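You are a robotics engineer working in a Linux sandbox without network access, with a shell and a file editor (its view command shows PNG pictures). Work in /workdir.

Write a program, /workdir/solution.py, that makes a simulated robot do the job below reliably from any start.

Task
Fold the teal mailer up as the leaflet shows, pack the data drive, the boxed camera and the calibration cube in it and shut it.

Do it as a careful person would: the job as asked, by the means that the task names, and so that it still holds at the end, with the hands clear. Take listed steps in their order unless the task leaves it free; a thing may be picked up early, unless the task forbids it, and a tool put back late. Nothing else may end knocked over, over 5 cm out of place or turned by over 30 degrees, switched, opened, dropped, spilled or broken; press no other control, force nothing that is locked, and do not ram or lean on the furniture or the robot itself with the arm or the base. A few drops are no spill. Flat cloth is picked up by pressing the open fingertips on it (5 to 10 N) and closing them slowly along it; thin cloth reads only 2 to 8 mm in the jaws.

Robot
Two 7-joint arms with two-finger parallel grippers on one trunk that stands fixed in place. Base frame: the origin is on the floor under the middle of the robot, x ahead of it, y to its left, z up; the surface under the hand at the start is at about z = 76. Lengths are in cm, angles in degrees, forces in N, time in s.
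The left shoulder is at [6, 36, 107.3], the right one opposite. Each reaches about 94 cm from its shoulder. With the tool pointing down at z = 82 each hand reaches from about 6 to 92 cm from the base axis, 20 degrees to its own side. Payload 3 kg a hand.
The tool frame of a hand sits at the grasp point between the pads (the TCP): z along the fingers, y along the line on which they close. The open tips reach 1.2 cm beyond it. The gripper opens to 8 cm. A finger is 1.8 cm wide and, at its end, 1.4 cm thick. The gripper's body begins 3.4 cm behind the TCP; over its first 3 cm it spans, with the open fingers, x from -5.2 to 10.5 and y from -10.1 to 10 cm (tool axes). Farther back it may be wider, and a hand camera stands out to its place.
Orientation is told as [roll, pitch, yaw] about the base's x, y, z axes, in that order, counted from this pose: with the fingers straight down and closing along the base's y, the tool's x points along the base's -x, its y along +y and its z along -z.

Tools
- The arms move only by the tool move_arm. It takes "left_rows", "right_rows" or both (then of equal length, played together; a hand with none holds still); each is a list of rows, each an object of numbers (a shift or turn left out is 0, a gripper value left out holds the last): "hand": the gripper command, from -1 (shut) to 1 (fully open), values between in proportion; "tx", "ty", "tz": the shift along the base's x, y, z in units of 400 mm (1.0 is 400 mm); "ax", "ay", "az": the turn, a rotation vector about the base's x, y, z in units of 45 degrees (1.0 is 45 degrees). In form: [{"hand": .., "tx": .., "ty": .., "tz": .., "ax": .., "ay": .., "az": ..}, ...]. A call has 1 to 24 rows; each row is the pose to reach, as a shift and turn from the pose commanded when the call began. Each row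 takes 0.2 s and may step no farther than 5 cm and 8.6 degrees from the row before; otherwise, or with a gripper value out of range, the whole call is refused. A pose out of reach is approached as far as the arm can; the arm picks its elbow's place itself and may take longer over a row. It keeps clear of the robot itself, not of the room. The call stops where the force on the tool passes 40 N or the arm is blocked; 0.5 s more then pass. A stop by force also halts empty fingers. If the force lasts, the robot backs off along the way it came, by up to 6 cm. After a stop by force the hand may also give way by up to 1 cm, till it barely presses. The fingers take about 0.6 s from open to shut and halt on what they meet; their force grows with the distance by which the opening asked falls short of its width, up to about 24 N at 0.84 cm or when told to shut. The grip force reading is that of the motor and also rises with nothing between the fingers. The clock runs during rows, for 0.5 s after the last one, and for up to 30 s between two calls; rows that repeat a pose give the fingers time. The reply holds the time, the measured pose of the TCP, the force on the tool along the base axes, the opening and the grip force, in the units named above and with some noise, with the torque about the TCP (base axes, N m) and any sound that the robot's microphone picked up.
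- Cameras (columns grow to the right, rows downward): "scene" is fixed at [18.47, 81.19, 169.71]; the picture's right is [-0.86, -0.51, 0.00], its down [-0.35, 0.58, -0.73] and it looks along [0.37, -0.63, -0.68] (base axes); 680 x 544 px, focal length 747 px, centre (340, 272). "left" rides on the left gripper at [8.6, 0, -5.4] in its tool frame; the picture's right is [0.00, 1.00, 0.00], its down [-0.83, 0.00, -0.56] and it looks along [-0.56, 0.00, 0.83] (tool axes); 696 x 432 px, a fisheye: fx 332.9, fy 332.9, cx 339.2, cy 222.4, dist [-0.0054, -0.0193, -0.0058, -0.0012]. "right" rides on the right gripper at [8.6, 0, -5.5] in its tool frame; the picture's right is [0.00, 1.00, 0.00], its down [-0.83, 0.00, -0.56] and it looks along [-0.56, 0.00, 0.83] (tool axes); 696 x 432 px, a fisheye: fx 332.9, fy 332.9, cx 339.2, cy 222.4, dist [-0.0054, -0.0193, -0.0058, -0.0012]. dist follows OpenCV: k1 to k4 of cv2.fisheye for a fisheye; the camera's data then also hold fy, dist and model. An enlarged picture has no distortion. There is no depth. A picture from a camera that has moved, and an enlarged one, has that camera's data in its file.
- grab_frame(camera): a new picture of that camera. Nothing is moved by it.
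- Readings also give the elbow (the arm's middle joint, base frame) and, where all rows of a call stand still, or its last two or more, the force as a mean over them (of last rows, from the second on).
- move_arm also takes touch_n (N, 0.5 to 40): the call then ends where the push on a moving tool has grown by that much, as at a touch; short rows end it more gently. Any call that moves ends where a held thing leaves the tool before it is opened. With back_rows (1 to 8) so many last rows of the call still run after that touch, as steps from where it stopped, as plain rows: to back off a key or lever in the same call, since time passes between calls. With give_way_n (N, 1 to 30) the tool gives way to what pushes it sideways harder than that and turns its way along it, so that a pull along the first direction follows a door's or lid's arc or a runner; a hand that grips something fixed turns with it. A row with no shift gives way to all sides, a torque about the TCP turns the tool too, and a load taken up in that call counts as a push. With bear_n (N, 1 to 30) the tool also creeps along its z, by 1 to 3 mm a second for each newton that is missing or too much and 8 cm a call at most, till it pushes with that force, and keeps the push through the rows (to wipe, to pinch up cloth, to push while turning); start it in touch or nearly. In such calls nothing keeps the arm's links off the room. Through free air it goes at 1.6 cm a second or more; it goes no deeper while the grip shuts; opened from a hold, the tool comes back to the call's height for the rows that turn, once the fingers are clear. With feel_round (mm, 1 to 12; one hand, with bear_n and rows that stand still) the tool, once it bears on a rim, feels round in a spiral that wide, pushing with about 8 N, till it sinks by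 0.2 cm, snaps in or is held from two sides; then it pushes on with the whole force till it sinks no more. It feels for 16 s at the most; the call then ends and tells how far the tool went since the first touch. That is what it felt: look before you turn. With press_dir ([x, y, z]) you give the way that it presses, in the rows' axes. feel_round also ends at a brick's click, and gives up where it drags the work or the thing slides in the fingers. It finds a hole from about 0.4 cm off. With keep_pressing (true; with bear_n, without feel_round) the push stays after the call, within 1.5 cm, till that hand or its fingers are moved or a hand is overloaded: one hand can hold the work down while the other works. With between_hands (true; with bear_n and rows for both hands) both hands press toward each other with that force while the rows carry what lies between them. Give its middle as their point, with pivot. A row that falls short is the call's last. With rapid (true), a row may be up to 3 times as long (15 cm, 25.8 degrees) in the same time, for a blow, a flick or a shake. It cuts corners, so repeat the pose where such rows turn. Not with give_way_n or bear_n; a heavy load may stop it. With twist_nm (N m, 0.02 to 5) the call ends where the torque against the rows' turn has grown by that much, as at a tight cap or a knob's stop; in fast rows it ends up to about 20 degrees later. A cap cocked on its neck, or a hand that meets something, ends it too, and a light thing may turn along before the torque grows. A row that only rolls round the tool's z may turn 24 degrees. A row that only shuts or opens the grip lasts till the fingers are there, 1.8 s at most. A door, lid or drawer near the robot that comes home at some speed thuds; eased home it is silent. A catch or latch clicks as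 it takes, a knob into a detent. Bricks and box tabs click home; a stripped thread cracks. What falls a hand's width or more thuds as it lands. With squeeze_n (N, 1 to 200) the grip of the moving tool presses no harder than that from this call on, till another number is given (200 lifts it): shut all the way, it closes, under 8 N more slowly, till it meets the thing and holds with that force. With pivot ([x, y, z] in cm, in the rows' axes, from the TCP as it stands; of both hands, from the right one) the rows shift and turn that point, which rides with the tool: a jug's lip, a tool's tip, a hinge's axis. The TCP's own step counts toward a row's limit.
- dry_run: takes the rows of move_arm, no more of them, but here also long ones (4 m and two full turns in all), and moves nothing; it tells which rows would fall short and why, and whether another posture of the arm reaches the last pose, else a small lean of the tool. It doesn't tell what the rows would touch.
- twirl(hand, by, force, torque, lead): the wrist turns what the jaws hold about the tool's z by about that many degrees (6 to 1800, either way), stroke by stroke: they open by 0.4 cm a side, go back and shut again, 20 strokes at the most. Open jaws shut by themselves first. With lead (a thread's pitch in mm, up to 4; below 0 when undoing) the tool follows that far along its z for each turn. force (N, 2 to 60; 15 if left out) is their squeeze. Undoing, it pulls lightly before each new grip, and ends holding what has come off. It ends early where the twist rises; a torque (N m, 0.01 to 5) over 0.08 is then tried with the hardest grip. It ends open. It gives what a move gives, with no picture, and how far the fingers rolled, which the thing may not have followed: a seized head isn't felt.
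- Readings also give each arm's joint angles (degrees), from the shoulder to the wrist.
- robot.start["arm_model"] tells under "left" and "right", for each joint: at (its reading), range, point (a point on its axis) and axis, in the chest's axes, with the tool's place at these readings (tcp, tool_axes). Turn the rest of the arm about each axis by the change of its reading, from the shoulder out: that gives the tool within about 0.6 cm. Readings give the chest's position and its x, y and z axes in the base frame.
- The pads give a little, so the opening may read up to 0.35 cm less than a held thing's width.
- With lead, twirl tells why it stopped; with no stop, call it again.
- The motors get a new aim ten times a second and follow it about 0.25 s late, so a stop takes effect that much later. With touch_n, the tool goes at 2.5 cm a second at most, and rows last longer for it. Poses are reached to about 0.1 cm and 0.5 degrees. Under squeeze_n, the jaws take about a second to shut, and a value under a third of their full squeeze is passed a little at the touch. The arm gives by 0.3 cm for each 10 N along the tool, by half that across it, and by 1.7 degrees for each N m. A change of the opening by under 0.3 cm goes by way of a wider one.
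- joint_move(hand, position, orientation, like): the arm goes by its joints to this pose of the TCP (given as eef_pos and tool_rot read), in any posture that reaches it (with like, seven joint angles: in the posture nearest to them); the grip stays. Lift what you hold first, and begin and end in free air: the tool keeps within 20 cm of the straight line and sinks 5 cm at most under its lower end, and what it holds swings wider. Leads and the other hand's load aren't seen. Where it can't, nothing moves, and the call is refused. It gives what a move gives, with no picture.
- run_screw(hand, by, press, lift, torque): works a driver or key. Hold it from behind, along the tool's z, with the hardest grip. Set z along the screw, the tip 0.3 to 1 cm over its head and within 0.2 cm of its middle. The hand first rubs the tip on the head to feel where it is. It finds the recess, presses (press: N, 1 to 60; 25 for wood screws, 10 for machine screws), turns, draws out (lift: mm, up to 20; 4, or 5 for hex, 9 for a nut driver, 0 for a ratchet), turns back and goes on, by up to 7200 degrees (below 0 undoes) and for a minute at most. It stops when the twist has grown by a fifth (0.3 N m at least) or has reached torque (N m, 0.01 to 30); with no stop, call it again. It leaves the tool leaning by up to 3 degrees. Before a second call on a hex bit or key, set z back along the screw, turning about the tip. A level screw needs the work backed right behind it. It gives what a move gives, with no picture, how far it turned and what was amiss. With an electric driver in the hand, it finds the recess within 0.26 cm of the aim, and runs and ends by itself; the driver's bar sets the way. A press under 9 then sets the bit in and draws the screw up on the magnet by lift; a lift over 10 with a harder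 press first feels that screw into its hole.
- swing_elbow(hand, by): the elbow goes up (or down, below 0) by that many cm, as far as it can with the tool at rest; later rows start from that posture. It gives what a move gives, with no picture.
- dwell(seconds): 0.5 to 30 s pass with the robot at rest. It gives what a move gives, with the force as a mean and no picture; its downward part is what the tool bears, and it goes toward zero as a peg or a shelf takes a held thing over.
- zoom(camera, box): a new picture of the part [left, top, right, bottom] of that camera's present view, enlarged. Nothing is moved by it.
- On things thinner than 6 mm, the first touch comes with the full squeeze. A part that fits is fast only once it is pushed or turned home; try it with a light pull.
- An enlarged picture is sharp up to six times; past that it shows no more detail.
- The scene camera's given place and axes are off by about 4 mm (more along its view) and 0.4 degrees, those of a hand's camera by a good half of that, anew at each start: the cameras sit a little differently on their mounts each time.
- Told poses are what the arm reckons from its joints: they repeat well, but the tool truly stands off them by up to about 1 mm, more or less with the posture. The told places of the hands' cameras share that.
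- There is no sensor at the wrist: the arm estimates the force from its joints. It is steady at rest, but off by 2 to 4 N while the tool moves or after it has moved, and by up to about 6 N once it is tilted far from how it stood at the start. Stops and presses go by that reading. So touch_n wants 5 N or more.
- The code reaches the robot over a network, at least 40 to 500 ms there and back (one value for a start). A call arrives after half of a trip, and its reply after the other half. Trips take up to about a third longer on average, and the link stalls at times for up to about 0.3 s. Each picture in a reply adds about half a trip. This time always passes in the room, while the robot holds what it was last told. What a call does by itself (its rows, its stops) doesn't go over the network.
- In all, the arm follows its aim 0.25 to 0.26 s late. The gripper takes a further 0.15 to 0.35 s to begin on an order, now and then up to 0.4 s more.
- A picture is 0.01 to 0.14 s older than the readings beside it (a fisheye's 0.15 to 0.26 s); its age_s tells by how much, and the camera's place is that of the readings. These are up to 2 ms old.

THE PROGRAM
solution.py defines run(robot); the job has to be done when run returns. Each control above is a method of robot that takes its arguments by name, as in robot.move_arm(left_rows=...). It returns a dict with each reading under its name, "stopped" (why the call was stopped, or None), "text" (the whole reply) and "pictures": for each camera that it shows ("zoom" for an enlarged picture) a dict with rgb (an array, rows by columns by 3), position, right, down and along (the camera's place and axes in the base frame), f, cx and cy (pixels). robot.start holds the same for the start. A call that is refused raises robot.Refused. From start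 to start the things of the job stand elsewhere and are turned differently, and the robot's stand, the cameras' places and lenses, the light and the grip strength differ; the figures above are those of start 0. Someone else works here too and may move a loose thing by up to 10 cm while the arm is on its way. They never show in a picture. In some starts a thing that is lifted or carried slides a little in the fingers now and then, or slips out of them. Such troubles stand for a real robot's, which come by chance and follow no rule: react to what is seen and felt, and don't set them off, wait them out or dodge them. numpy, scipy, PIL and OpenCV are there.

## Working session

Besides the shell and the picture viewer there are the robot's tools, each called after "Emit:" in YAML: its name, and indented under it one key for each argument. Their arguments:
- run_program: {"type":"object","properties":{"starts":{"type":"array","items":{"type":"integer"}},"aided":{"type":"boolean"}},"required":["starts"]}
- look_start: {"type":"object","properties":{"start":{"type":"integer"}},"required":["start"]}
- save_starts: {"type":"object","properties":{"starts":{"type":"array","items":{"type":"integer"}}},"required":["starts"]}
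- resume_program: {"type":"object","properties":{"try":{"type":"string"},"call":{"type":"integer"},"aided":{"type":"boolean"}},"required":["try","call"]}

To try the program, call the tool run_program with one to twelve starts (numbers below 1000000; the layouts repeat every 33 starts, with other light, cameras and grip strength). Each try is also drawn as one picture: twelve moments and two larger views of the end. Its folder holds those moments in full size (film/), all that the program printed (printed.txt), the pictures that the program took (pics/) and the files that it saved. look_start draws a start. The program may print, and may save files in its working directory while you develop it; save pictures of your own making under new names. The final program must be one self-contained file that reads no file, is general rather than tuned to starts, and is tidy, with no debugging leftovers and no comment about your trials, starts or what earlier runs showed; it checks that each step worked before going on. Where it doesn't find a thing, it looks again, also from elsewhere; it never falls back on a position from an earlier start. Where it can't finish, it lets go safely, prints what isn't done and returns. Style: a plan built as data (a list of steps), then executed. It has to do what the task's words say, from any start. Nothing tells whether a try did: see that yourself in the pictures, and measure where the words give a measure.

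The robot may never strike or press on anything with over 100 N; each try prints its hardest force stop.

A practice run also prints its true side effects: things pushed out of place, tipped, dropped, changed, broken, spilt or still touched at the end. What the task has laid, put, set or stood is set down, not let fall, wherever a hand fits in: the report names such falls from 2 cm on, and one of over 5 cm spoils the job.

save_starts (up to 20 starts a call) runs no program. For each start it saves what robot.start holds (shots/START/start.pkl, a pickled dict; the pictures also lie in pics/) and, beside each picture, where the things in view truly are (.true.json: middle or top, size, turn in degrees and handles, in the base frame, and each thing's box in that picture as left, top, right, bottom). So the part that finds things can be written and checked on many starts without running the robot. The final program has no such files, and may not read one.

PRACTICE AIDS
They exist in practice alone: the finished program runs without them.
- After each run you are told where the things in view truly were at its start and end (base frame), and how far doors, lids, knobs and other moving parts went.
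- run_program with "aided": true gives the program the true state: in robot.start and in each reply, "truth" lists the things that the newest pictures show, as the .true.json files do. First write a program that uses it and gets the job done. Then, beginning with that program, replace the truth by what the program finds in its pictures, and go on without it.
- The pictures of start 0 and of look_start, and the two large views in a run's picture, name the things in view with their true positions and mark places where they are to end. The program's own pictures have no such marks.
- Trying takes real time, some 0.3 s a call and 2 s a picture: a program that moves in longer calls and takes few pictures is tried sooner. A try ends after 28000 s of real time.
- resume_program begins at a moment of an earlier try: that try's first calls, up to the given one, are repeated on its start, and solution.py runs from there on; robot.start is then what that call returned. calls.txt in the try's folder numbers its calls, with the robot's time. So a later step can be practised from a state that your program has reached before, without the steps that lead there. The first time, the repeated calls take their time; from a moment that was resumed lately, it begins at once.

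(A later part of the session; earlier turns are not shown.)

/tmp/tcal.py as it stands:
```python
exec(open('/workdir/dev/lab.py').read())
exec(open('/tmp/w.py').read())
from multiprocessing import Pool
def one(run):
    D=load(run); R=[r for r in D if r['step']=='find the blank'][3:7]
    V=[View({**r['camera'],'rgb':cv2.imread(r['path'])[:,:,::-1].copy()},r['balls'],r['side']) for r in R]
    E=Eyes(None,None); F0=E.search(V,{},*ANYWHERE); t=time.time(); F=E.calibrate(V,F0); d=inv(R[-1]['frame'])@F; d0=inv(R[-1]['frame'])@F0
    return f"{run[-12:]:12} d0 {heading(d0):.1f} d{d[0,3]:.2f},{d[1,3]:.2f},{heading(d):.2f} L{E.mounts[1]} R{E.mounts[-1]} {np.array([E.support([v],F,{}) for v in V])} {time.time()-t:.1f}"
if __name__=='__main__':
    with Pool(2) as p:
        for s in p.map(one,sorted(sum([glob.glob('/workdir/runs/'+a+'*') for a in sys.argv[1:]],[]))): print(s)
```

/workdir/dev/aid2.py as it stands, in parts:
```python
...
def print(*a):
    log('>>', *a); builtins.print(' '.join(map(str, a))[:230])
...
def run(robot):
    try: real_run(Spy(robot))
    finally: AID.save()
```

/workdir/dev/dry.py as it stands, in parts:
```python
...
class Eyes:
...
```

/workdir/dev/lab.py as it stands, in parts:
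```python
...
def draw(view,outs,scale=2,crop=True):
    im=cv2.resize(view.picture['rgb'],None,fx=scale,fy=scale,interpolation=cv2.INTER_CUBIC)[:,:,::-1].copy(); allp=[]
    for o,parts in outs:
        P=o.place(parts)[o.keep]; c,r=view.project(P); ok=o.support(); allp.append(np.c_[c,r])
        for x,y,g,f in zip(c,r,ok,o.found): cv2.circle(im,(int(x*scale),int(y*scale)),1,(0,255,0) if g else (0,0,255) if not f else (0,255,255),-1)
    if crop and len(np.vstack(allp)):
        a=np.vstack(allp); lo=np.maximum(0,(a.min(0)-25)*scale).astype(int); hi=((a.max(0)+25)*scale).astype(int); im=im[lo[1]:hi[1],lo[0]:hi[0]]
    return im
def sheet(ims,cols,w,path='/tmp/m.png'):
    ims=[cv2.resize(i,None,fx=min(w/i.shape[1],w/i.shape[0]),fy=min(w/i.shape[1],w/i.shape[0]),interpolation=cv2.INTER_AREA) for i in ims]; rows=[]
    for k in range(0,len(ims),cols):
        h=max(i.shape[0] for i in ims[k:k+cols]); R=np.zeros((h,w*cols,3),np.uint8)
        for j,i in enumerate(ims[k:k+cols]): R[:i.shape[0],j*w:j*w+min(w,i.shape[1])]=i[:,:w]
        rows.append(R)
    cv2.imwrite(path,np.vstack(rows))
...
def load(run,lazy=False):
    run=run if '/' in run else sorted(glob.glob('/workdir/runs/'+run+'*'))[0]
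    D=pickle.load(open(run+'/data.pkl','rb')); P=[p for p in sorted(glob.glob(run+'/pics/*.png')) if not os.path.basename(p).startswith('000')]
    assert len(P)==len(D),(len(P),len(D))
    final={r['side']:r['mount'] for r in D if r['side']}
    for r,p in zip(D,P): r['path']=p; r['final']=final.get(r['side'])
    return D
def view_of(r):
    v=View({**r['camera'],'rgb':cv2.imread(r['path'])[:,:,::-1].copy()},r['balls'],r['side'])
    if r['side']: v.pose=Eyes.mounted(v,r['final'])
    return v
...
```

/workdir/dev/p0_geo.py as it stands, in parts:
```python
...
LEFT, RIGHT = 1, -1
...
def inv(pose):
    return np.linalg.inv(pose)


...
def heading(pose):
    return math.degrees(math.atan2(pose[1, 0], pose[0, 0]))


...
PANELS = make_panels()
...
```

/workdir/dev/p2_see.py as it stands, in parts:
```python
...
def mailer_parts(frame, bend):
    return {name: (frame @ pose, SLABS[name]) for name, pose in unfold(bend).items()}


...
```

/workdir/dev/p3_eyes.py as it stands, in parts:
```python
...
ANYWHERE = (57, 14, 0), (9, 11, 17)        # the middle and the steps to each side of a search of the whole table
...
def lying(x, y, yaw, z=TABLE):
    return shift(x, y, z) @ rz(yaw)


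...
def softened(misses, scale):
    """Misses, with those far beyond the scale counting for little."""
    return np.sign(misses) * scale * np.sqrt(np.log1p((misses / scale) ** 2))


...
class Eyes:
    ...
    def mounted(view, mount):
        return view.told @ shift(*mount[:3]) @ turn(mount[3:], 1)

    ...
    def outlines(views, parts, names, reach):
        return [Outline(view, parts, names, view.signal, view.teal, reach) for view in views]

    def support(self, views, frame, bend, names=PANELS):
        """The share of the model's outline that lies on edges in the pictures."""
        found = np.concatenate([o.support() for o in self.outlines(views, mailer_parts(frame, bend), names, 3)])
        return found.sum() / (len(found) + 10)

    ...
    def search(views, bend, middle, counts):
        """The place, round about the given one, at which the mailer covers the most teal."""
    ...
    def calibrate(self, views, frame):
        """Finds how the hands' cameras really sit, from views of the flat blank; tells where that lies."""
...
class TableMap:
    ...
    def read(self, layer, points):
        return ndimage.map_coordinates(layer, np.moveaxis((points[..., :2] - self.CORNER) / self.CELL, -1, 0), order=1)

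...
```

View /tmp/m.png

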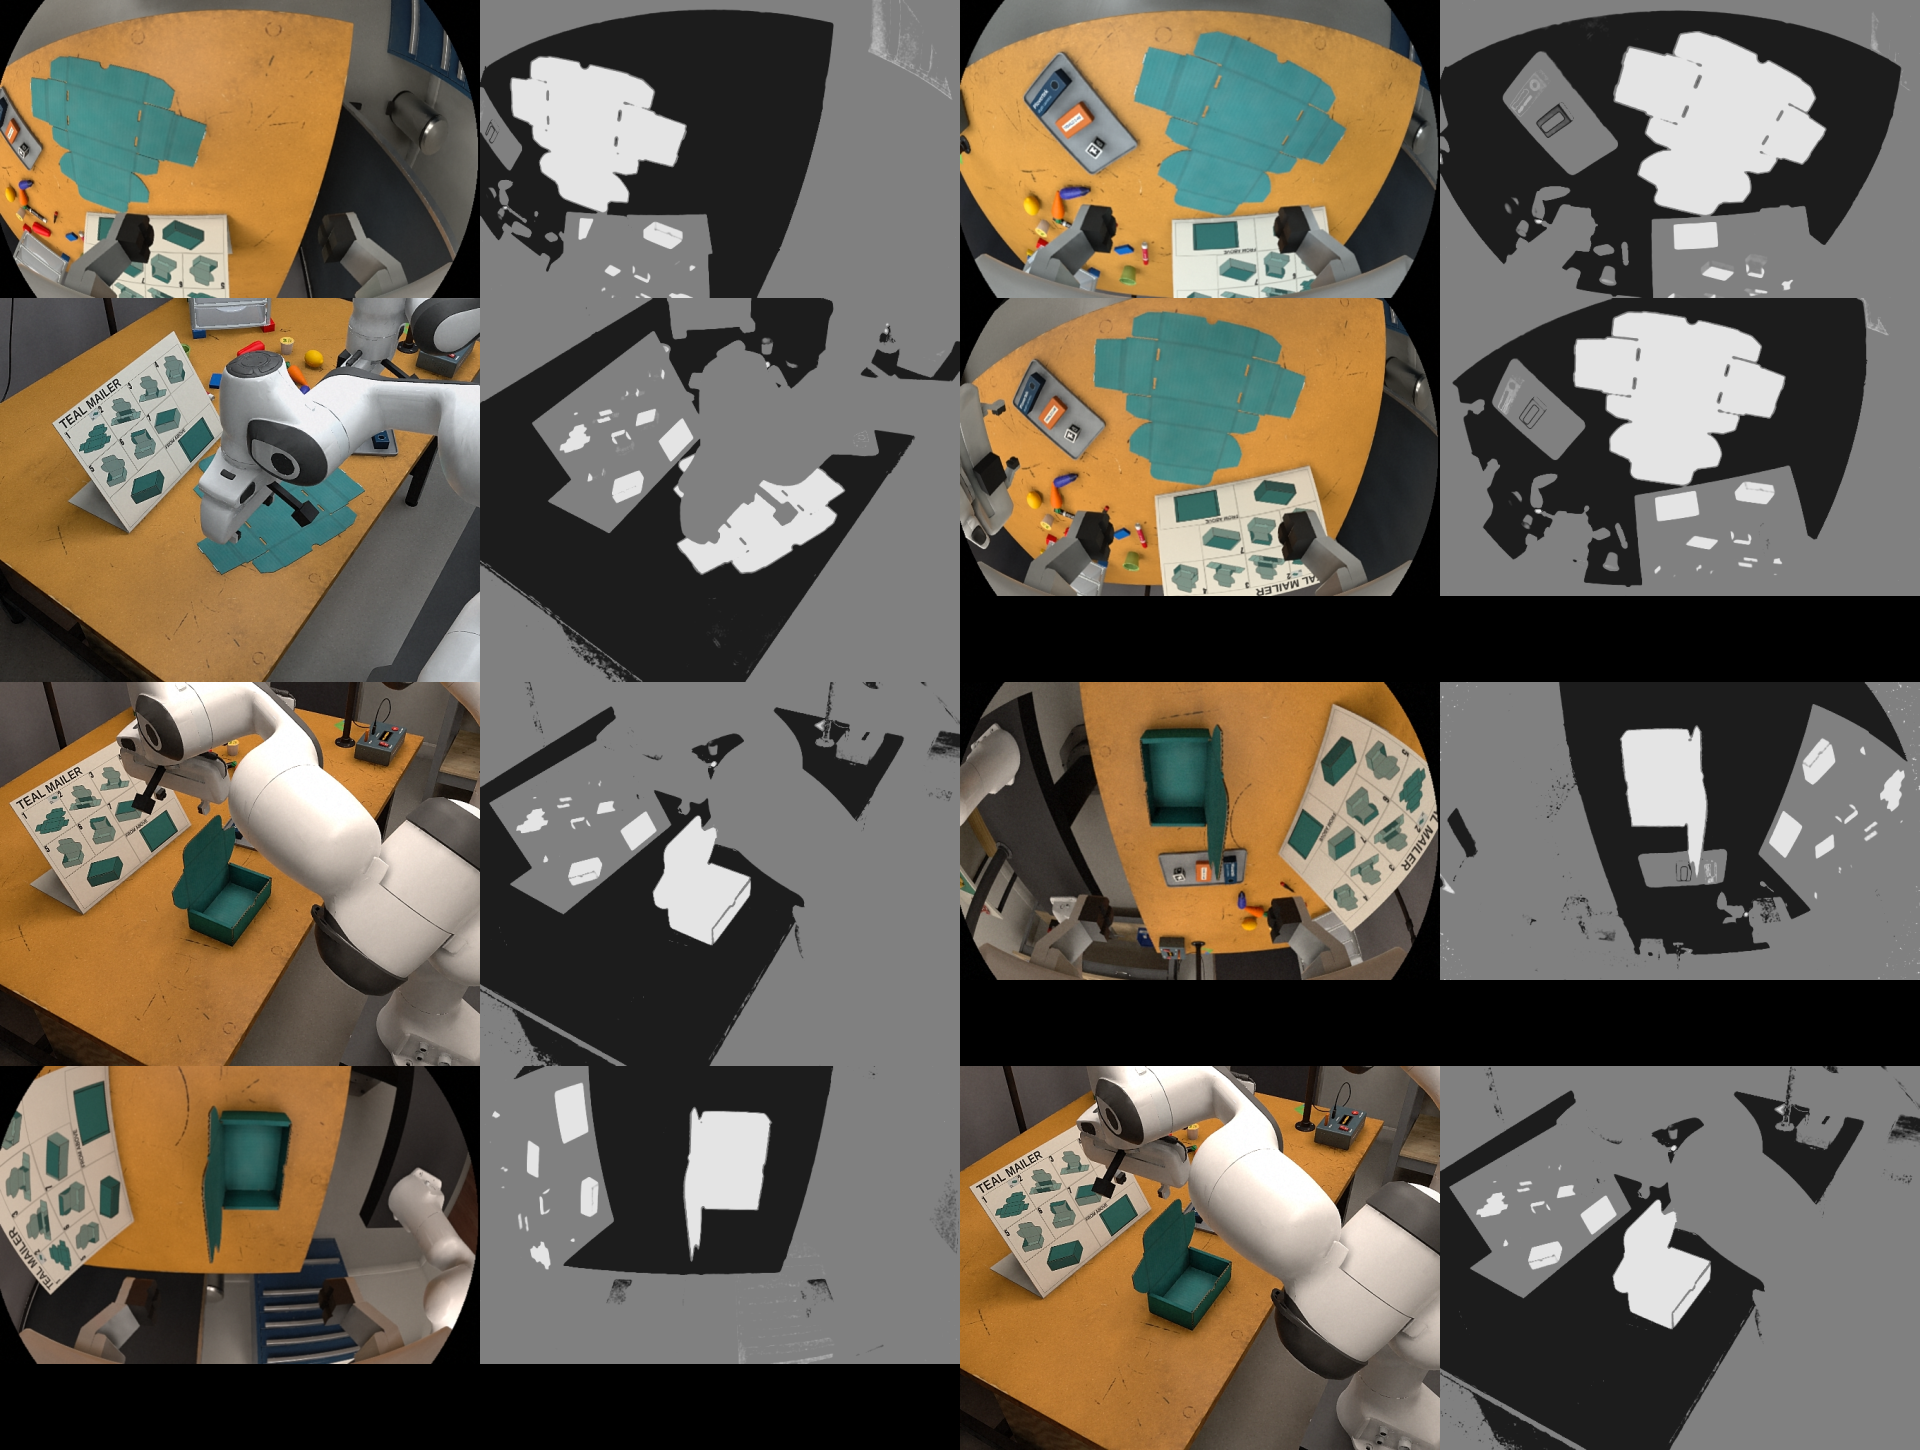

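```bash
cd /workdir/dev; cat > /tmp/a.py <<'E'
exec(open('/workdir/dev/lab.py').read())
E=Eyes(None,None); ims=[]
D=load('074_start60')
V=[view_of(r) for r in D[3:7]]
for v in V: v.pose=v.told
f=E.search(V,{},*ANYWHERE); print(f[:2,3],heading(f),D[3]['frame'][:2,3],heading(D[3]['frame']))
f=E.calibrate(V,f); print(f[:2,3],heading(f),E.mounts)
for v in V:
    parts=mailer_parts(f,{}); o=E.outlines([v],parts,PANELS,3)[0]
    print(E.support([v],f,{}),o.found.mean(),len(o.found),np.percentile(o.offset[o.found],[5,25,50,75,95])); ims.append(draw(v,[(o,parts)],3))
D=load('074_start88')
L=[r for r in D if 'creases' in r]
for r in L[-10:]:
    v=view_of(r); parts=mailer_parts(r['frame'],r['ang']); o=E.outlines([v],parts,PANELS,3)[0]
    print(r['n'],r['step'][:25],r['side'],round(E.support([v],r['frame'],r['ang']),2),round(E.support([v],*r['belief']),2),o.found.mean().round(2),len(o.found),np.percentile(o.offset[o.found],[5,25,50,75,95]))
    if r in L[-2:] if False else r is L[-1] or r is L[-2]: ims.append(draw(v,[(o,parts)],4))
sheet(ims,3,620)
E
python /tmp/a.py
```

```text
[52.  6.] -19.0 [52.33  6.02] -19.44145952006346
[52.6   6.15] -19.541109865843477 {1: array([-0.  ,  0.1 ,  0.45, -0.05, -0.08,  0.03]), -1: array([-0.43,  0.58, -0.11, -0.13, -0.02, -0.13])}
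0.9585798816568047 1.0 497 [-1.2  -0.38 -0.04  0.23  0.79]
0.6149312377210217 0.9619238476953907 499 [-2.13 -1.12 -0.24  0.34  2.61]
0.8724279835390947 0.9936974789915967 476 [-1.72 -0.84 -0.28  0.4   1.1 ]
0.8343558282208589 0.9853862212943633 479 [-2.03 -0.8  -0.2   0.63  1.33]
141 fold the left side wall o 1 0.71 0.78 0.82 299 [-1.76 -1.15 -0.23  0.85  1.1 ]
142 fold the left side wall o -1 0.49 0.21 0.82 293 [-2.07 -1.11 -0.07  1.06  2.71]
169 fold the left side wall o 1 0.52 0.34 0.85 257 [-2.37 -1.77 -0.71  0.87  1.52]
170 fold the left side wall o -1 0.44 0.44 0.72 236 [-2.61 -1.1   0.04  1.02  2.77]
198 fold the right side wall  1 0.34 0.25 0.73 194 [-2.94 -2.14 -0.4   0.62  1.98]
199 fold the right side wall  -1 0.2 0.41 0.53 193 [-2.91 -2.23 -1.54 -0.39  2.2 ]
202 fold the right side wall  1 0.43 0.36 0.79 195 [-2.94 -2.19 -0.83  0.37  1.49]
203 fold the right side wall  -1 0.22 0.29 0.53 193 [-2.77 -2.03 -1.23 -0.16  2.17]
206 fold the right side wall  1 0.44 0.36 0.82 195 [-3.03 -2.15 -0.78  0.32  1.45]
207 fold the right side wall  -1 0.23 0.28 0.53 193 [-2.73 -2.08 -1.28 -0.2   2.23]
```

View /tmp/m.png

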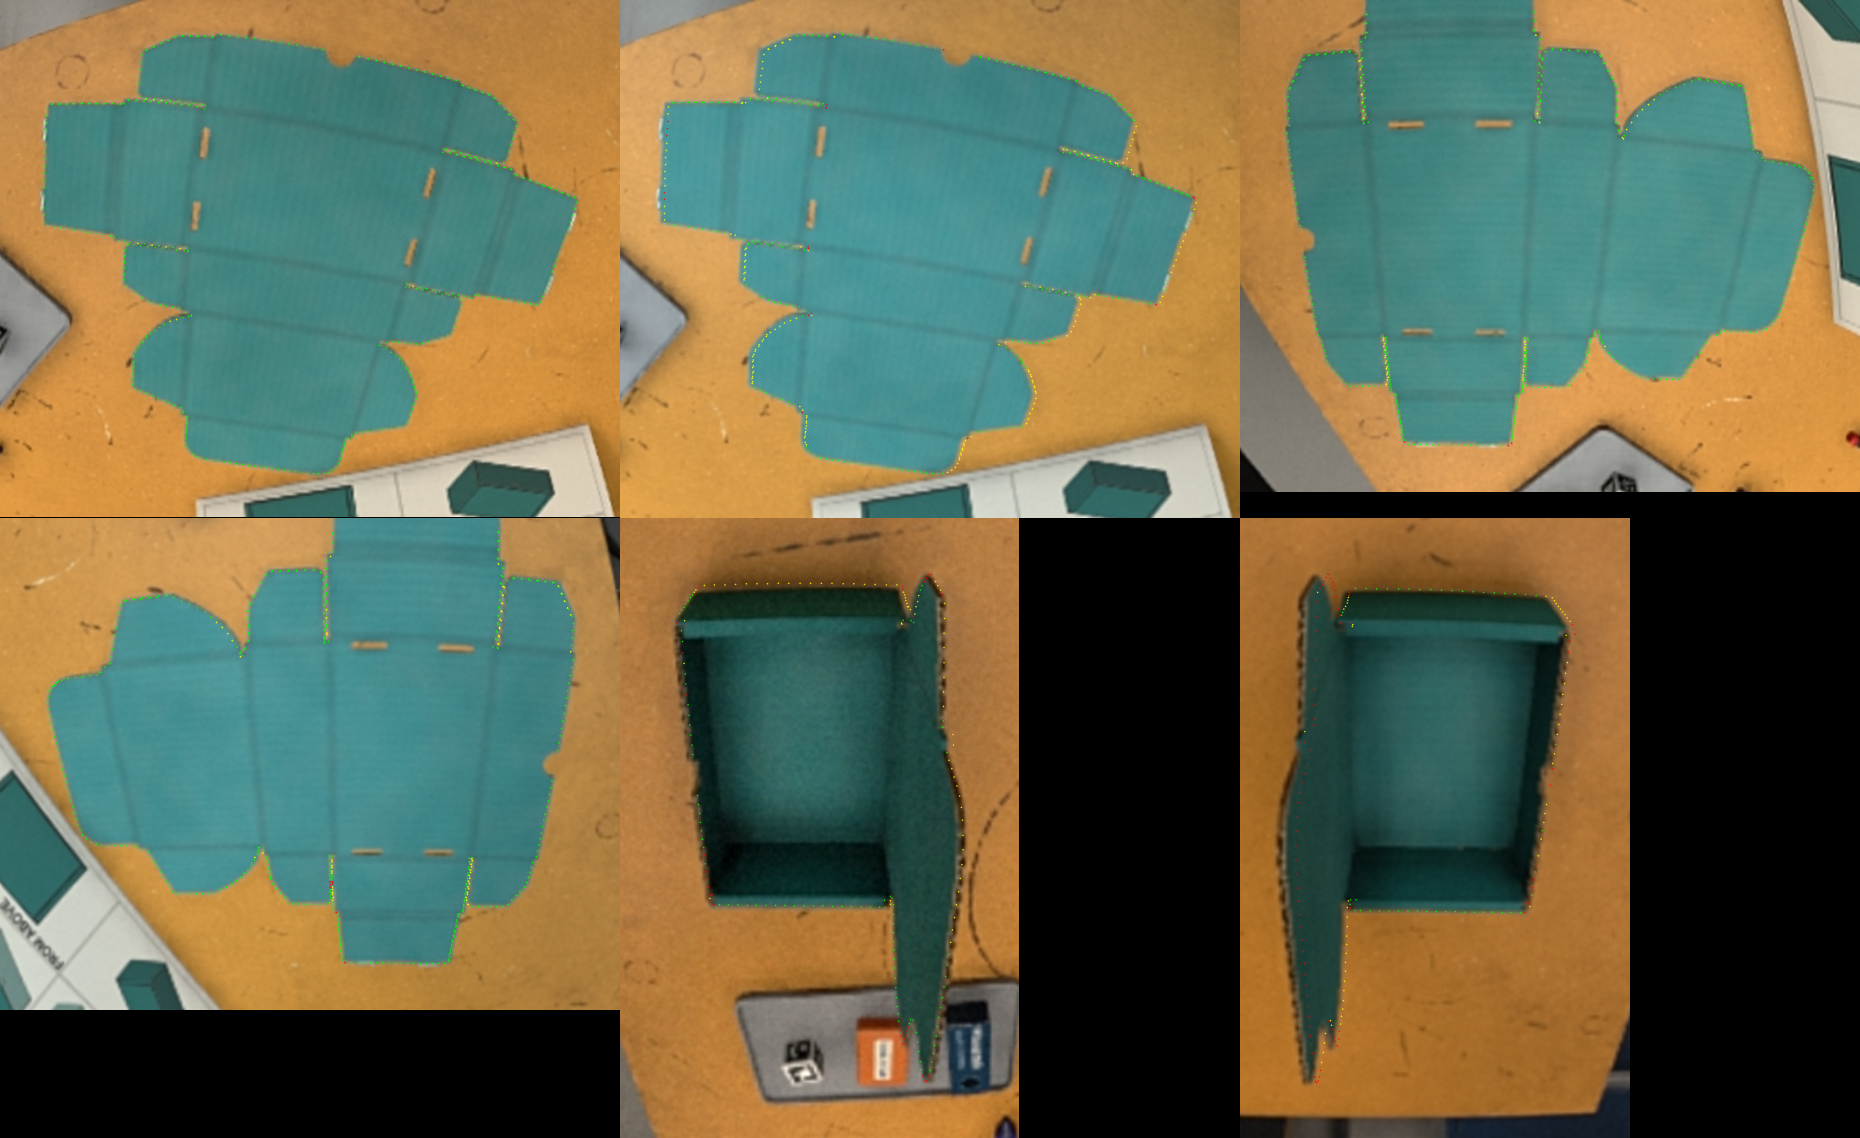

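```bash
cd /workdir/dev; head -14 ../runs/074_start60/log.txt | cut -c1-330; head -16 ../runs/074_start88/log.txt | cut -c1-330; grep -- '^----' ../runs/074_start88/log.txt | cut -c1-200; sed -n '/^class Arms/,$p' p1_arm.py
```

```text
===== find the blank
#5 9s survey R[ 4.7 -27.2 23.2] F[-3 -1 2] g7.99 q6:40 | | d0.30,0.15,-0.4
#6 12s survey L[-3.1 -1.5 38.6] F[-0 -0 0] g7.99 q6:72 | | d0.30,0.13,-0.4
#8 17s survey L[3 11.6 37.8] F[0 -2 0] g7.99 q6:72 | | d0.30,0.13,-0.4
#9 19s survey L[-2.1 27.2 23.2] F[1 -1 2] g7.99 q6:54 | | d0.31,0.12,-0.5
#10 22s survey R[-3.1 -1.5 38.6] F[-3 -2 -1] g7.99 q6:74 | | d0.31,0.13,-0.5
#12 27s survey R[ 3.1 -11.6 37.8] F[-3 1 1] g7.99 q6:63 | | d0.31,0.14,-0.5
#13 29s survey L[2.9 11.5 37.8] F[0 -1 1] g7.99 q6:72 | | d0.32,0.14,-0.4
>> find the blank: the blank was not found
#16 38s survey L[-17.1 22.5 32 ] F[1 -1 1] g7.99 q6:63 R[-4.4 -13.4 32 ] F[-2 -1 2] g7.99 q6:61 | | d-0.20,-0.20,0.1
#20 44s survey R[ 4.8 -27.2 23.2] F[-3 2 1] g7.99 q6:40 | | d-0.08,0.01,0.6
#21 47s survey L[-3.1 -1.6 38.6] F[0 -1 0] g7.99 q6:72 | | d-0.07,-0.00,0.6
#23 52s survey L[3 11.5 37.9] F[1 -2 0] g7.99 q6:72 | | d-0.08,-0.00,0.6
#24 54s survey L[-2 27.2 23.2] F[-0 -1 0] g7.99 q6:55 | | d-0.07,-0.01,0.5
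===== find the blank
#5 6s survey R[10 -27.2 23.1] F[2 -1 1] g8.00 q6:39 | | d-0.03,-0.13,0.6
#6 8s survey L[-3.2 -1.3 38.6] F[-1 2 -2] g8.00 q6:74 | | d-0.01,-0.14,0.5
#8 12s survey L[3 11.5 37.8] F[0 1 -1] g8.00 q6:73 | | d-0.02,-0.14,0.5
#9 14s survey L[-2 27.2 23.2] F[2 1 -4] g8.00 q6:56 | | d-0.03,-0.13,0.6
#10 17s survey R[-3.1 -1.3 38.6] F[0 -1 -1] g8.00 q6:87 cl7.9 | | d-0.03,-0.13,0.6
#12 20s survey R[ 3 -11.5 37.9] F[1 -0 -1] g8.00 q6:65 | | d-0.02,-0.12,0.7
#13 22s survey L[3 11.5 37.8] F[1 3 -1] g8.00 q6:73 | | d-0.03,-0.13,0.6
---- True at [45.34 26.29] -15.4 err 0.10,-0.21,0.2 true  || est  []
===== break the creases of the front and back walls
#16 29s press joint R[ 2.8 -11.2 37.9] F[0 -1 1] g8.00 q6:66 | | d-0.10,0.21,-0.2
#17 31s press R[14.1 -6.9 14.5] F[-1 -2 0] g8.00 q6:33 | | d-0.10,0.19,-0.2
#18 32s press R[14.1 -6.9 14.5] F[-1 -2 -1] g8.00 q6:33 | | d-0.10,0.19,-0.2
#20 34s press R[14.2 -4.9 2.5] F[1 -1 0] g8.00 q6:26 | | d-0.10,0.19,-0.2
#21 35s press R[14.2 -4.9 1.8] F[1 -2 2] g8.00 q6:25 | | d-0.08,0.22,-0.3 STOP stopped in row 5 (right hand): the force on the tool changed by as much as was asked; the commanded pose now l
#22 37s press R[14.3 -4.8 1.7] F[-2 -7 23] g8.00 q6:25 | | d-0.08,0.25,-0.1
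---- True at [45.34 26.29] -15.4 err 0.10,-0.21,0.2 true  || est  []
---- True at [52.04 26.41] -0.4 err 0.15,-0.24,0.3 true F=51 B=29 || est F=50 B=30 []
---- True at [52.75 26.51] -2.1 err -0.03,-0.14,0.2 true F=86 B=29 Lfe?-8 Rfe=-8 || est F=86 B=28 Lfe=-6 Rfe=-6 []
---- True at [52.24 26.54] -0.6 err -0.14,-0.12,-0.0 true F=85 B=88 Lfe?-8 Rfe=-8 Rbe=-13 || est F=85 B=87 Lid=3 Lfe=-6 Lbe=-12 Rfe=-6 Rbe=-12 []
---- True at [52.26 26.46] -0.8 err 0.24,0.08,-0.3 true F=83 B=76 Lfe=-8 Lbe=-13 Rfe?-8 Rbe?154 || est F=83 B=75 Lfe=-6 Lbe=-12 Rfe=-6 Rbe=89 []
---- True at [52.44 26.46] -0.5 err 0.21,0.03,-0.3 true F=82 B=76 Lfe=-8 Lbe=-13 Rfe?158 Rbe?90 || est F=82 B=75 Lfe=-6 Lbe=-12 Rfe=92 Rbe=89 []
---- True at [52.45 26.51] -0.7 err -0.22,-0.05,0.4 true F=83 B=75 Lfe?-8 Lbe?161 Rfe=92 Rbe=90 || est F=83 B=75 Lfe=-6 Lbe=93 Rfe=92 Rbe=89 []
---- True at [52.55 26.51] -1.0 err -0.06,-0.07,0.2 true F=81 B=75 Lfe?163 Lbe?94 Rfe=92 Rbe=90 || est F=81 B=75 Lfe=95 Lbe=93 Rfe=92 Rbe=89 []
---- True at [52.55 26.51] -1.0 err -0.11,-0.11,0.1 true F=81 B=88 Lfe?163 Lbe?94 Rfe=92 Rbe=90 || est F=81 B=89 Lfe=95 Lbe=93 Rfe=92 Rbe=89 []
---- True at [52.5 26.5] 0.0 err 0.13,0.10,-0.3 true F?89 B?86 Lfe=90 Lbe=90 Lo=90 Lt=85 Li=94 Rfe=92 Rbe=90 Ro?6 || est F=89 B=88 Lfe=90 Lbe=90 Lo=91 Lt=86 Li=94 Rfe=92 Rbe=89 Ro=8 []
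class Arms:
    """Both arms: turns poses into rows and keeps track of what was last commanded."""

    def __init__(self, robot):
        self.robot = robot
        self.reading, self.clicks = robot.start, 0
        self.aim = {side: self.pose(side) for side in NAME}
        self.gap = {side: min(OPEN, self.width(side)) for side in NAME}
        self.links = {side: Linkage(robot.start["arm_model"][name], robot.start["chest position"])
                      for side, name in NAME.items()}

    def pose(self, side):
        roll, pitch, yaw = self.reading[NAME[side] + "_tool_rot"]
        return shift(*self.reading[NAME[side] + "_eef_pos"]) @ rz(yaw) @ ry(pitch) @ rx(roll) @ DOWN

    def force(self, side):
        return vec(*self.reading[NAME[side] + "_contact_force"])

    def joints(self, side):
        return vec(*self.reading[NAME[side] + "_joint angles"])

    def width(self, side):
        return self.reading[NAME[side] + "_grip_width"]

    def note(self, reply):
        self.reading = reply
        self.clicks += sum(line.count("click") for line in reply["text"].splitlines() if line.startswith("heard"))
        return reply

    @staticmethod
    def track(pose, gap, stops, step, swing):
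        """Rows (pose, opening) through the stops; a stop is a pose or a pair of pose and opening."""
        rows = []
        for stop in stops:
            goal, goal_gap = stop if isinstance(stop, tuple) else (stop, gap)
            move, spin = goal[:3, 3] - pose[:3, 3], rotvec(pose, goal)
            count = max(1, math.ceil(max(np.linalg.norm(move) / step, np.linalg.norm(spin) / swing) - 1e-6))
            for k in np.arange(1, count + 1) / count:
                rows.append((shift(*(k * move)) @ turn(spin, k, pose[:3, 3]) @ pose, goal_gap))
            pose, gap = goal, goal_gap
        return rows

    def play(self, paths, step=4.0, swing=8.0, patience=10, **options):
        """Moves the hands through their stops; tells whether they got to the end unstopped."""
        tracks = {side: self.track(self.aim[side], self.gap[side], stops, step, swing) for side, stops in paths.items()}
        length = max(map(len, tracks.values()))
        for rows in tracks.values():
            rows += rows[-1:] * (length - len(rows))
        for first in range(0, length, 24):
            call = {}
            for side, rows in tracks.items():
                start, call[NAME[side] + "_rows"] = self.aim[side], []
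                for pose, gap in rows[first:first + 24]:
                    values = (*(pose[:3, 3] - start[:3, 3]) / 40, *rotvec(start, pose) / 45, gap / 4 - 1)
                    call[NAME[side] + "_rows"].append(
                        dict(zip(("tx", "ty", "tz", "ax", "ay", "az", "hand"), map(float, values))))
                    self.aim[side], self.gap[side] = pose, gap
            reply = self.note(self.robot.move_arm(**call, **options))
            short = any(np.linalg.norm((self.pose(side) - self.aim[side])[:3, 3])
                        > 0.8 + 0.04 * np.linalg.norm(self.force(side)) for side in paths)
            if reply["stopped"] or short or "bear_n" in options:
                for side in paths:
                    self.aim[side] = self.pose(side)
                done = self.rows_done(reply)
                if done is not None and first + done < length and patience:
                    rest = {side: rows[first + done:] for side, rows in tracks.items()}
                    return self.play(rest, step, swing, patience - 1, **options)
                if reply["stopped"] or "bear_n" not in options:
                    return False
        return True

    def rows_done(self, reply):
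        """If a call has ended early for a harmless reason: after how many of its rows the path goes on."""
        sprung = re.search(r"row (\d+) \((\w+) hand\): the held thing left", reply["stopped"] or "")
        if sprung and self.gap[LEFT if sprung[2] == "left" else RIGHT] > 0:
            return int(sprung[1]) - 1       # card that was only being pushed has snapped off the fingers
        short = re.findall(r"row (\d+): [^;]*; short by ([\d.]+) cm", reply["text"])
        if short and not reply["stopped"] and float(short[-1][1]) < 4:
            return int(short[-1][0])        # the arm could only come near to a pose on the way
        return None

    def move(self, side, *stops, **options):
        self.move_both({side: stops}, **options)

    def move_both(self, paths, **options):
        if not self.play(paths, **options):
            reasons = [line for line in self.reading["text"].splitlines() if "reach" in line]
            raise Trouble(self.reading["stopped"] or " ".join(reasons) or "an arm did not get where it was sent")

    def touch(self, side, goal, force=6.0, step=0.3):
        """Goes towards the goal till the hand meets something; tells whether it did."""
        self.play({side: [goal]}, step=step, touch_n=force)
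        return bool(self.reading["stopped"])

    def bear(self, side, force, **options):
        """Presses down and keeps doing so."""
        self.play({side: [self.aim[side]] * 3}, bear_n=force, keep_pressing=True, press_dir=[0, 0, -1], **options)

    def jaws(self, side, gap, **options):
        self.move(side, (self.aim[side], gap), **options)
        return self.width(side)

    def prepare(self, side, stops, beside=()):
        """Takes, in free air, the posture that suits the stops to come and leaves the other hand room for its own."""
        start, link, now = self.aim[side], self.links[-side], self.joints(-side)
        path = [start] + [pose for pose, _ in self.track(start, 0, stops, 6, 12)]
        centres, radii = zip(link.balls(now), *[link.balls(link.follow(now, pose, 16)) for pose in beside])
        angles = Rotation.from_matrix((start @ inv(DOWN))[:3, :3]).as_euler("xyz", degrees=True)
        for joints in self.links[side].good_starts(path, (np.vstack(centres), np.hstack(radii)), self.joints(side)):
            if abs(joints - self.joints(side)).max() > 10:
                try:
                    self.note(self.robot.joint_move(hand=NAME[side], position=start[:3, 3].tolist(),
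                                                    orientation=angles.tolist(), like=joints.tolist()))
                except self.robot.Refused:
                    continue
                self.aim[side] = self.pose(side)
                require(not self.reading["stopped"], self.reading["stopped"])
            return
        raise Trouble("the %s arm found no way into a fit posture" % NAME[side])

    def wait(self, seconds):
        self.note(self.robot.dwell(seconds=seconds))

    def rise(self, side, height):
        """Takes the hand straight up from wherever it has come to rest."""
        self.aim[side] = self.pose(side)
        self.play({side: [shift(0, 0, 2) @ self.aim[side]]}, step=1)
        self.aim[side] = self.pose(side)
        self.move(side, shift(0, 0, height - 2) @ self.aim[side])

    def balls(self):
        """Centres and radii of balls that cover both arms with their fingers."""
        centres, radii = [], []
        for side, link in self.links.items():
            half = self.width(side) / 2
            fingers = [(0, way * (half + y), z) for way in (-1, 1) for y, z in ((0.7, 0.4), (1.1, -1.2), (2, -2.8))]
            arm = link.balls(self.joints(side))
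            centres += [arm[0], apply(self.pose(side), fingers + [(0, y, -6) for y in (-4, 4)])]
            radii += [arm[1], [1.4] * 6 + [2.6] * 2]
        return np.vstack(centres), np.concatenate(radii)
```

```bash
cd /workdir/dev; cat > /tmp/a.py <<'E'
exec(open('/workdir/dev/lab.py').read())
from multiprocessing import Pool
def one(run):
    try: D=load(run)
    except Exception as e: return
    E=Eyes(None,None)
    R=[r for r in D if r['by'][-1]=='survey'][3:7]
    if len(R)<4: return
    V=[view_of(r) for r in R]
    for v in V: v.pose=v.told
    f=E.calibrate(V,R[0]['frame']); d=inv(R[0]['frame'])@f
    return run[-11:],d[:2,3],round(heading(d),1),E.mounts[1],E.mounts[-1],np.array([E.support([v],f,{}) for v in V]),[r['camera'].get('age_s') for r in R]
runs=sorted(glob.glob('/workdir/runs/067_*')+glob.glob('/workdir/runs/07[34]_*'))
with Pool(2) as p:
    for r in p.map(one,runs):
        if r: print(*r)
E
OMP_NUM_THREADS=1 python /tmp/a.py
```

```text
067_start34 [-0.16 -0.06] -0.1 [-0.24  0.11 -0.57  0.02 -0.04  0.01] [ 0.28 -0.14 -0.56  0.05  0.04  0.  ] [0.96 0.71 0.94 0.9 ] [0.221, 0.186, 0.205, 0.197]
067_start39 [-0.02 -0.02] -0.1 [ 0.08 -0.13  0.56  0.    0.03 -0.15] [-0.15 -0.14  0.56  0.03 -0.11  0.08] [0.97 0.95 0.96 0.95] [0.205, 0.211, 0.177, 0.222]
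067_start42 [-0.04 -0.03] -0.2 [-0.16  0.24  0.14 -0.13  0.01 -0.15] [ 0.15  0.04 -0.2  -0.07 -0.01  0.19] [0.97 0.92 0.96 0.9 ] [0.26, 0.177, 0.232, 0.183]
067_start45 [-0.03  0.03] -0.1 [ 0.11  0.3  -0.13 -0.06  0.01  0.08] [ 0.17  0.38 -0.56 -0.15  0.   -0.05] [0.97 0.88 0.97 0.89] [0.194, 0.189, 0.169, 0.201]
067_start48 [-0.02 -0.01] 0.0 [-0.16 -0.27 -0.04  0.06 -0.07 -0.03] [ 0.02  0.1  -0.13 -0.09  0.05  0.01] [0.95 0.94 0.95 0.92] [0.226, 0.235, 0.253, 0.242]
067_start49 [0.05 0.13] 0.0 [ 0.26  0.29  0.04 -0.08 -0.01  0.12] [ 0.02 -0.14  0.41  0.05  0.06 -0.12] [0.93 0.96 0.88 0.89] [0.197, 0.236, 0.19, 0.225]
067_start69 [-0.1   0.02] 0.3 [ 0.1   0.09 -0.06 -0.01  0.03  0.04] [ 0.1   0.04  0.34 -0.14  0.13 -0.09] [0.98 0.96 0.95 0.93] [0.229, 0.232, 0.217, 0.238]
067_start78 [-0.06  0.11] -0.2 [ 0.26  0.34 -0.32 -0.13 -0.05 -0.  ] [ 0.2   0.29 -0.45 -0.12  0.01  0.01] [0.94 0.86 0.94 0.87] [0.16, 0.21, 0.169, 0.242]
073_start12 [-0.03  0.  ] -0.1 [ 0.01  0.28 -0.2  -0.08 -0.04  0.01] [-0.06 -0.17 -0.06  0.09 -0.09 -0.13] [0.96 0.88 0.94 0.92] [0.226, 0.209, 0.233, 0.201]
073_start21 [ 0.01 -0.02] 0.1 [ 0.02  0.1  -0.36  0.    0.04 -0.14] [-0.48  0.32 -0.2  -0.02 -0.08 -0.15] [0.98 0.89 0.95 0.94] [0.223, 0.177, 0.196, 0.176]
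073_start22 [-0.    0.01] 0.2 [ 0.21  0.03  0.02 -0.1   0.05 -0.02] [ 0.38  0.02  0.1  -0.05  0.1   0.1 ] [0.97 0.97 0.91 0.93] [0.247, 0.162, 0.251, 0.157]
073_start27 [ 0.07 -0.01] -0.1 [ 0.17  0.21 -0.11 -0.04 -0.   -0.01] [-0.23 -0.2  -0.47  0.02 -0.01  0.02] [0.95 0.97 0.96 0.96] [0.202, 0.252, 0.215, 0.236]
073_start54 [-0.03 -0.01] 0.1 [-0.14 -0.01 -0.18 -0.02 -0.01 -0.09] [0.2  0.2  0.02 0.01 0.16 0.14] [0.97 0.88 0.93 0.95] [0.219, 0.207, 0.217, 0.21]
073_start55 [ 0.06 -0.02] -0.1 [ 0.15  0.15 -0.17 -0.1  -0.03  0.01] [ 0.33  0.38 -0.01 -0.12  0.06 -0.01] [0.96 0.97 0.9  0.94] [0.229, 0.229, 0.212, 0.206]
074_start22 [0.01 0.03] 0.2 [ 0.23  0.03  0.02 -0.08  0.04 -0.02] [ 0.36  0.05  0.11 -0.05  0.11  0.09] [0.97 0.97 0.92 0.94] [0.247, 0.175, 0.241, 0.16]
074_start26 [ 0.08 -0.01] -0.0 [ 0.38 -0.02 -0.26  0.07  0.09 -0.12] [-0.2  -0.01  0.62  0.03 -0.11  0.11] [0.93 0.96 0.93 0.96] [0.182, 0.237, 0.187, 0.243]
074_start27 [ 0.05 -0.  ] -0.1 [ 0.17  0.19 -0.13 -0.05  0.01 -0.01] [-0.25 -0.2  -0.47  0.02  0.01  0.04] [0.94 0.95 0.95 0.96] [0.192, 0.252, 0.215, 0.259]
074_start59 [0.09 0.03] 0.0 [ 0.33 -0.04 -0.36 -0.01  0.1  -0.1 ] [ 0.12  0.3  -0.64 -0.05  0.05  0.17] [0.93 0.86 0.93 0.88] [0.18, 0.219, 0.159, 0.22]
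074_start60 [0.21 0.22] -0.1 [ 0.    0.1   0.45 -0.05 -0.08  0.03] [-0.44  0.59 -0.11 -0.13 -0.02 -0.12] [0.98 0.63 0.91 0.87] [0.184, 0.199, 0.207, 0.175]
074_start88 [ 0.09 -0.19] 0.3 [ 0.11 -0.21 -0.15 -0.    0.05 -0.16] [-0.59  0.17  0.02 -0.05 -0.12  0.16] [0.92 0.9  0.93 0.76] [0.228, 0.242, 0.225, 0.226]
```

```bash
cd /workdir/dev; cat > /tmp/a.py <<'E'
exec(open('/workdir/dev/lab.py').read())
from multiprocessing import Pool
def cal(views, frame, W, fixed=False):
    def poses(x): return [Eyes.mounted(view, x[3:9] if view.side == LEFT else x[9:]) for view in views]
    def misses(x):
        parts = mailer_parts(frame @ lying(*x[:3], 0), {})
        off = np.concatenate([o.misses(parts, pose) for o, pose in zip(outlines, poses(x))])
        return np.r_[softened(off, reach / 4), x[3:] * np.tile(W, 2), x[:3]*1000*fixed]
    x = np.zeros(15)
    for reach in (10, 5, 3, 2.5):
        for view, pose in zip(views, poses(x)): view.pose = pose
        outlines = Eyes.outlines(views, mailer_parts(frame @ lying(*x[:3], 0), {}), PANELS, reach)
        s = optimize.least_squares(misses, x, max_nfev=30); x=s.x
    for view, pose in zip(views, poses(x)): view.pose = pose
    return x, s.cost
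def one(run):
    D=load(run); E=Eyes(None,None); out=[]
    R=[r for r in D if r['by'][-1]=='survey'][3:7]
    V=[view_of(r) for r in R]
    for W,fx in (((5,5,5,12,12,12),0),((5,5,3,4,4,4),0),((1,1,1,1,1,1),0),((1,1,1,1,1,1),1)):
        x,c=cal(V,R[0]['frame'],W,fx); f=R[0]['frame']@lying(*x[:3],0)
        out.append(f"{run} {x[:3]} {x[3:9]} {x[9:]} {c:.0f} {np.array([E.support([v],f,{}) for v in V])}")
    out.append(str([(k,R[1]['camera'][k]) for k in ('f','cx','cy','dist')]))
    return '\n'.join(out)
with Pool(2) as p:
    for r in p.map(one,['074_start60','074_start88','067_start34','074_start59']): print(r)
E
OMP_NUM_THREADS=1 python /tmp/a.py; cat tcal.py
```

```text
074_start60 [ 0.22  0.22 -0.1 ] [ 0.    0.11  0.45 -0.05 -0.08  0.03] [-0.44  0.59 -0.1  -0.13 -0.02 -0.12] 292 [0.97 0.6  0.93 0.91]
074_start60 [ 0.22  0.22 -0.04] [ 0.05  0.06  0.45 -0.11 -0.11 -0.05] [-0.3   0.35 -0.1  -0.39 -0.14 -0.32] 283 [0.97 0.6  0.94 0.9 ]
074_start60 [0.2  0.16 1.43] [-0.39  0.09  0.44 -0.08  0.79 -1.22] [-0.84  0.43 -0.1  -0.32  0.9  -1.41] 282 [0.97 0.62 0.95 0.9 ]
074_start60 [-0. -0. -0.] [-0.18 -0.21  0.28 -0.16 -0.07 -0.09] [-0.08  0.26 -0.21 -0.32 -0.14 -0.32] 239 [0.98 0.97 0.58 0.91]
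[('f', 332.9), ('cx', 339.2), ('cy', 222.4), ('dist', array([-0.01, -0.02, -0.01, -0.  ]))]
074_start88 [ 0.09 -0.2   0.28] [ 0.11 -0.21 -0.15 -0.    0.06 -0.16] [-0.59  0.17  0.02 -0.05 -0.12  0.16] 313 [0.92 0.9  0.94 0.74]
074_start88 [ 0.08 -0.19  0.18] [ 0.19 -0.22 -0.15 -0.   -0.04 -0.16] [-0.49  0.07  0.01 -0.16 -0.27  0.26] 306 [0.9  0.91 0.94 0.75]
074_start88 [ 0.1  -0.16 -0.61] [ 0.57 -0.31 -0.14 -0.11 -0.67  0.4 ] [-0.48  0.11 -0.01 -0.13 -0.54  1.01] 296 [0.89 0.91 0.94 0.72]
074_start88 [ 0. -0. -0.] [ 0.38 -0.13 -0.17  0.24 -0.37 -0.21] [-0.43 -0.05 -0.06 -0.28 -0.2   0.29] 298 [0.54 0.95 0.92 0.9 ]
[('f', 332.9), ('cx', 339.2), ('cy', 222.4), ('dist', array([-0.01, -0.02, -0.01, -0.  ]))]
067_start34 [-0.16 -0.06 -0.07] [-0.24  0.11 -0.57  0.02 -0.04  0.01] [ 0.28 -0.14 -0.56  0.05  0.04  0.  ] 296 [0.96 0.67 0.92 0.93]
067_start34 [-0.17 -0.06 -0.12] [-0.2   0.12 -0.58  0.03 -0.1   0.04] [ 0.23 -0.06 -0.58  0.13  0.08  0.07] 290 [0.96 0.67 0.92 0.92]
067_start34 [-0.16 -0.03 -0.65] [-0.05  0.14 -0.58  0.05 -0.4   0.48] [ 0.47 -0.06 -0.57  0.14 -0.33  0.44] 287 [0.96 0.68 0.92 0.93]
067_start34 [-0.  0.  0.] [ 0.12  0.62 -0.45  0.41 -0.31 -0.11] [ 0.07 -0.03 -0.5   0.08  0.08 -0.03] 300 [0.94 0.96 0.63 0.92]
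[('f', 332.9), ('cx', 339.2), ('cy', 222.4), ('dist', array([-0.01, -0.02, -0.01, -0.  ]))]
074_start59 [0.09 0.03 0.04] [ 0.33 -0.04 -0.36 -0.01  0.1  -0.1 ] [ 0.12  0.3  -0.64 -0.05  0.05  0.17] 274 [0.93 0.87 0.93 0.88]
074_start59 [0.08 0.03 0.12] [ 0.24 -0.05 -0.37 -0.01  0.22 -0.16] [-0.11  0.24 -0.69 -0.13  0.31  0.26] 264 [0.93 0.87 0.93 0.89]
074_start59 [ 0.08 -0.02  1.08] [ 0.02 -0.09 -0.37 -0.06  0.73 -0.97] [-0.62  0.32 -0.69 -0.06  1.11 -0.39] 255 [0.93 0.88 0.93 0.89]
074_start59 [0. 0. 0.] [ 0.13 -0.15 -0.42 -0.07  0.25 -0.01] [-0.15  0.25 -0.75 -0.06  0.35  0.45] 280 [0.93 0.89 0.89 0.88]
[('f', 332.9), ('cx', 339.2), ('cy', 222.4), ('dist', array([-0.01, -0.02, -0.01, -0.  ]))]
exec(open('/workdir/dev/lab.py').read())
from multiprocessing import Pool
def one(run):
    D=load(run); R=[r for r in D if r['step']=='find the blank'][3:7]
    V=[View({**r['camera'],'rgb':cv2.imread(r['path'])[:,:,::-1].copy()},r['balls'],r['side']) for r in R]
    E=Eyes(None,None); F0=E.search(V,{},*ANYWHERE); t=time.time(); F=E.calibrate(V,F0); d=inv(R[-1]['frame'])@F; d0=inv(R[-1]['frame'])@F0
    return f"{run[-12:]:12} d0 {heading(d0):.1f} d{d[0,3]:.2f},{d[1,3]:.2f},{heading(d):.2f} L{E.mounts[1]} R{E.mounts[-1]} {np.array([E.support([v],F,{}) for v in V])} {time.time()-t:.1f}"
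if __name__=='__main__':
    with Pool(2) as p:
        for s in p.map(one,sorted(sum([glob.glob('/workdir/runs/'+a+'*') for a in sys.argv[1:]],[]))): print(s)
```

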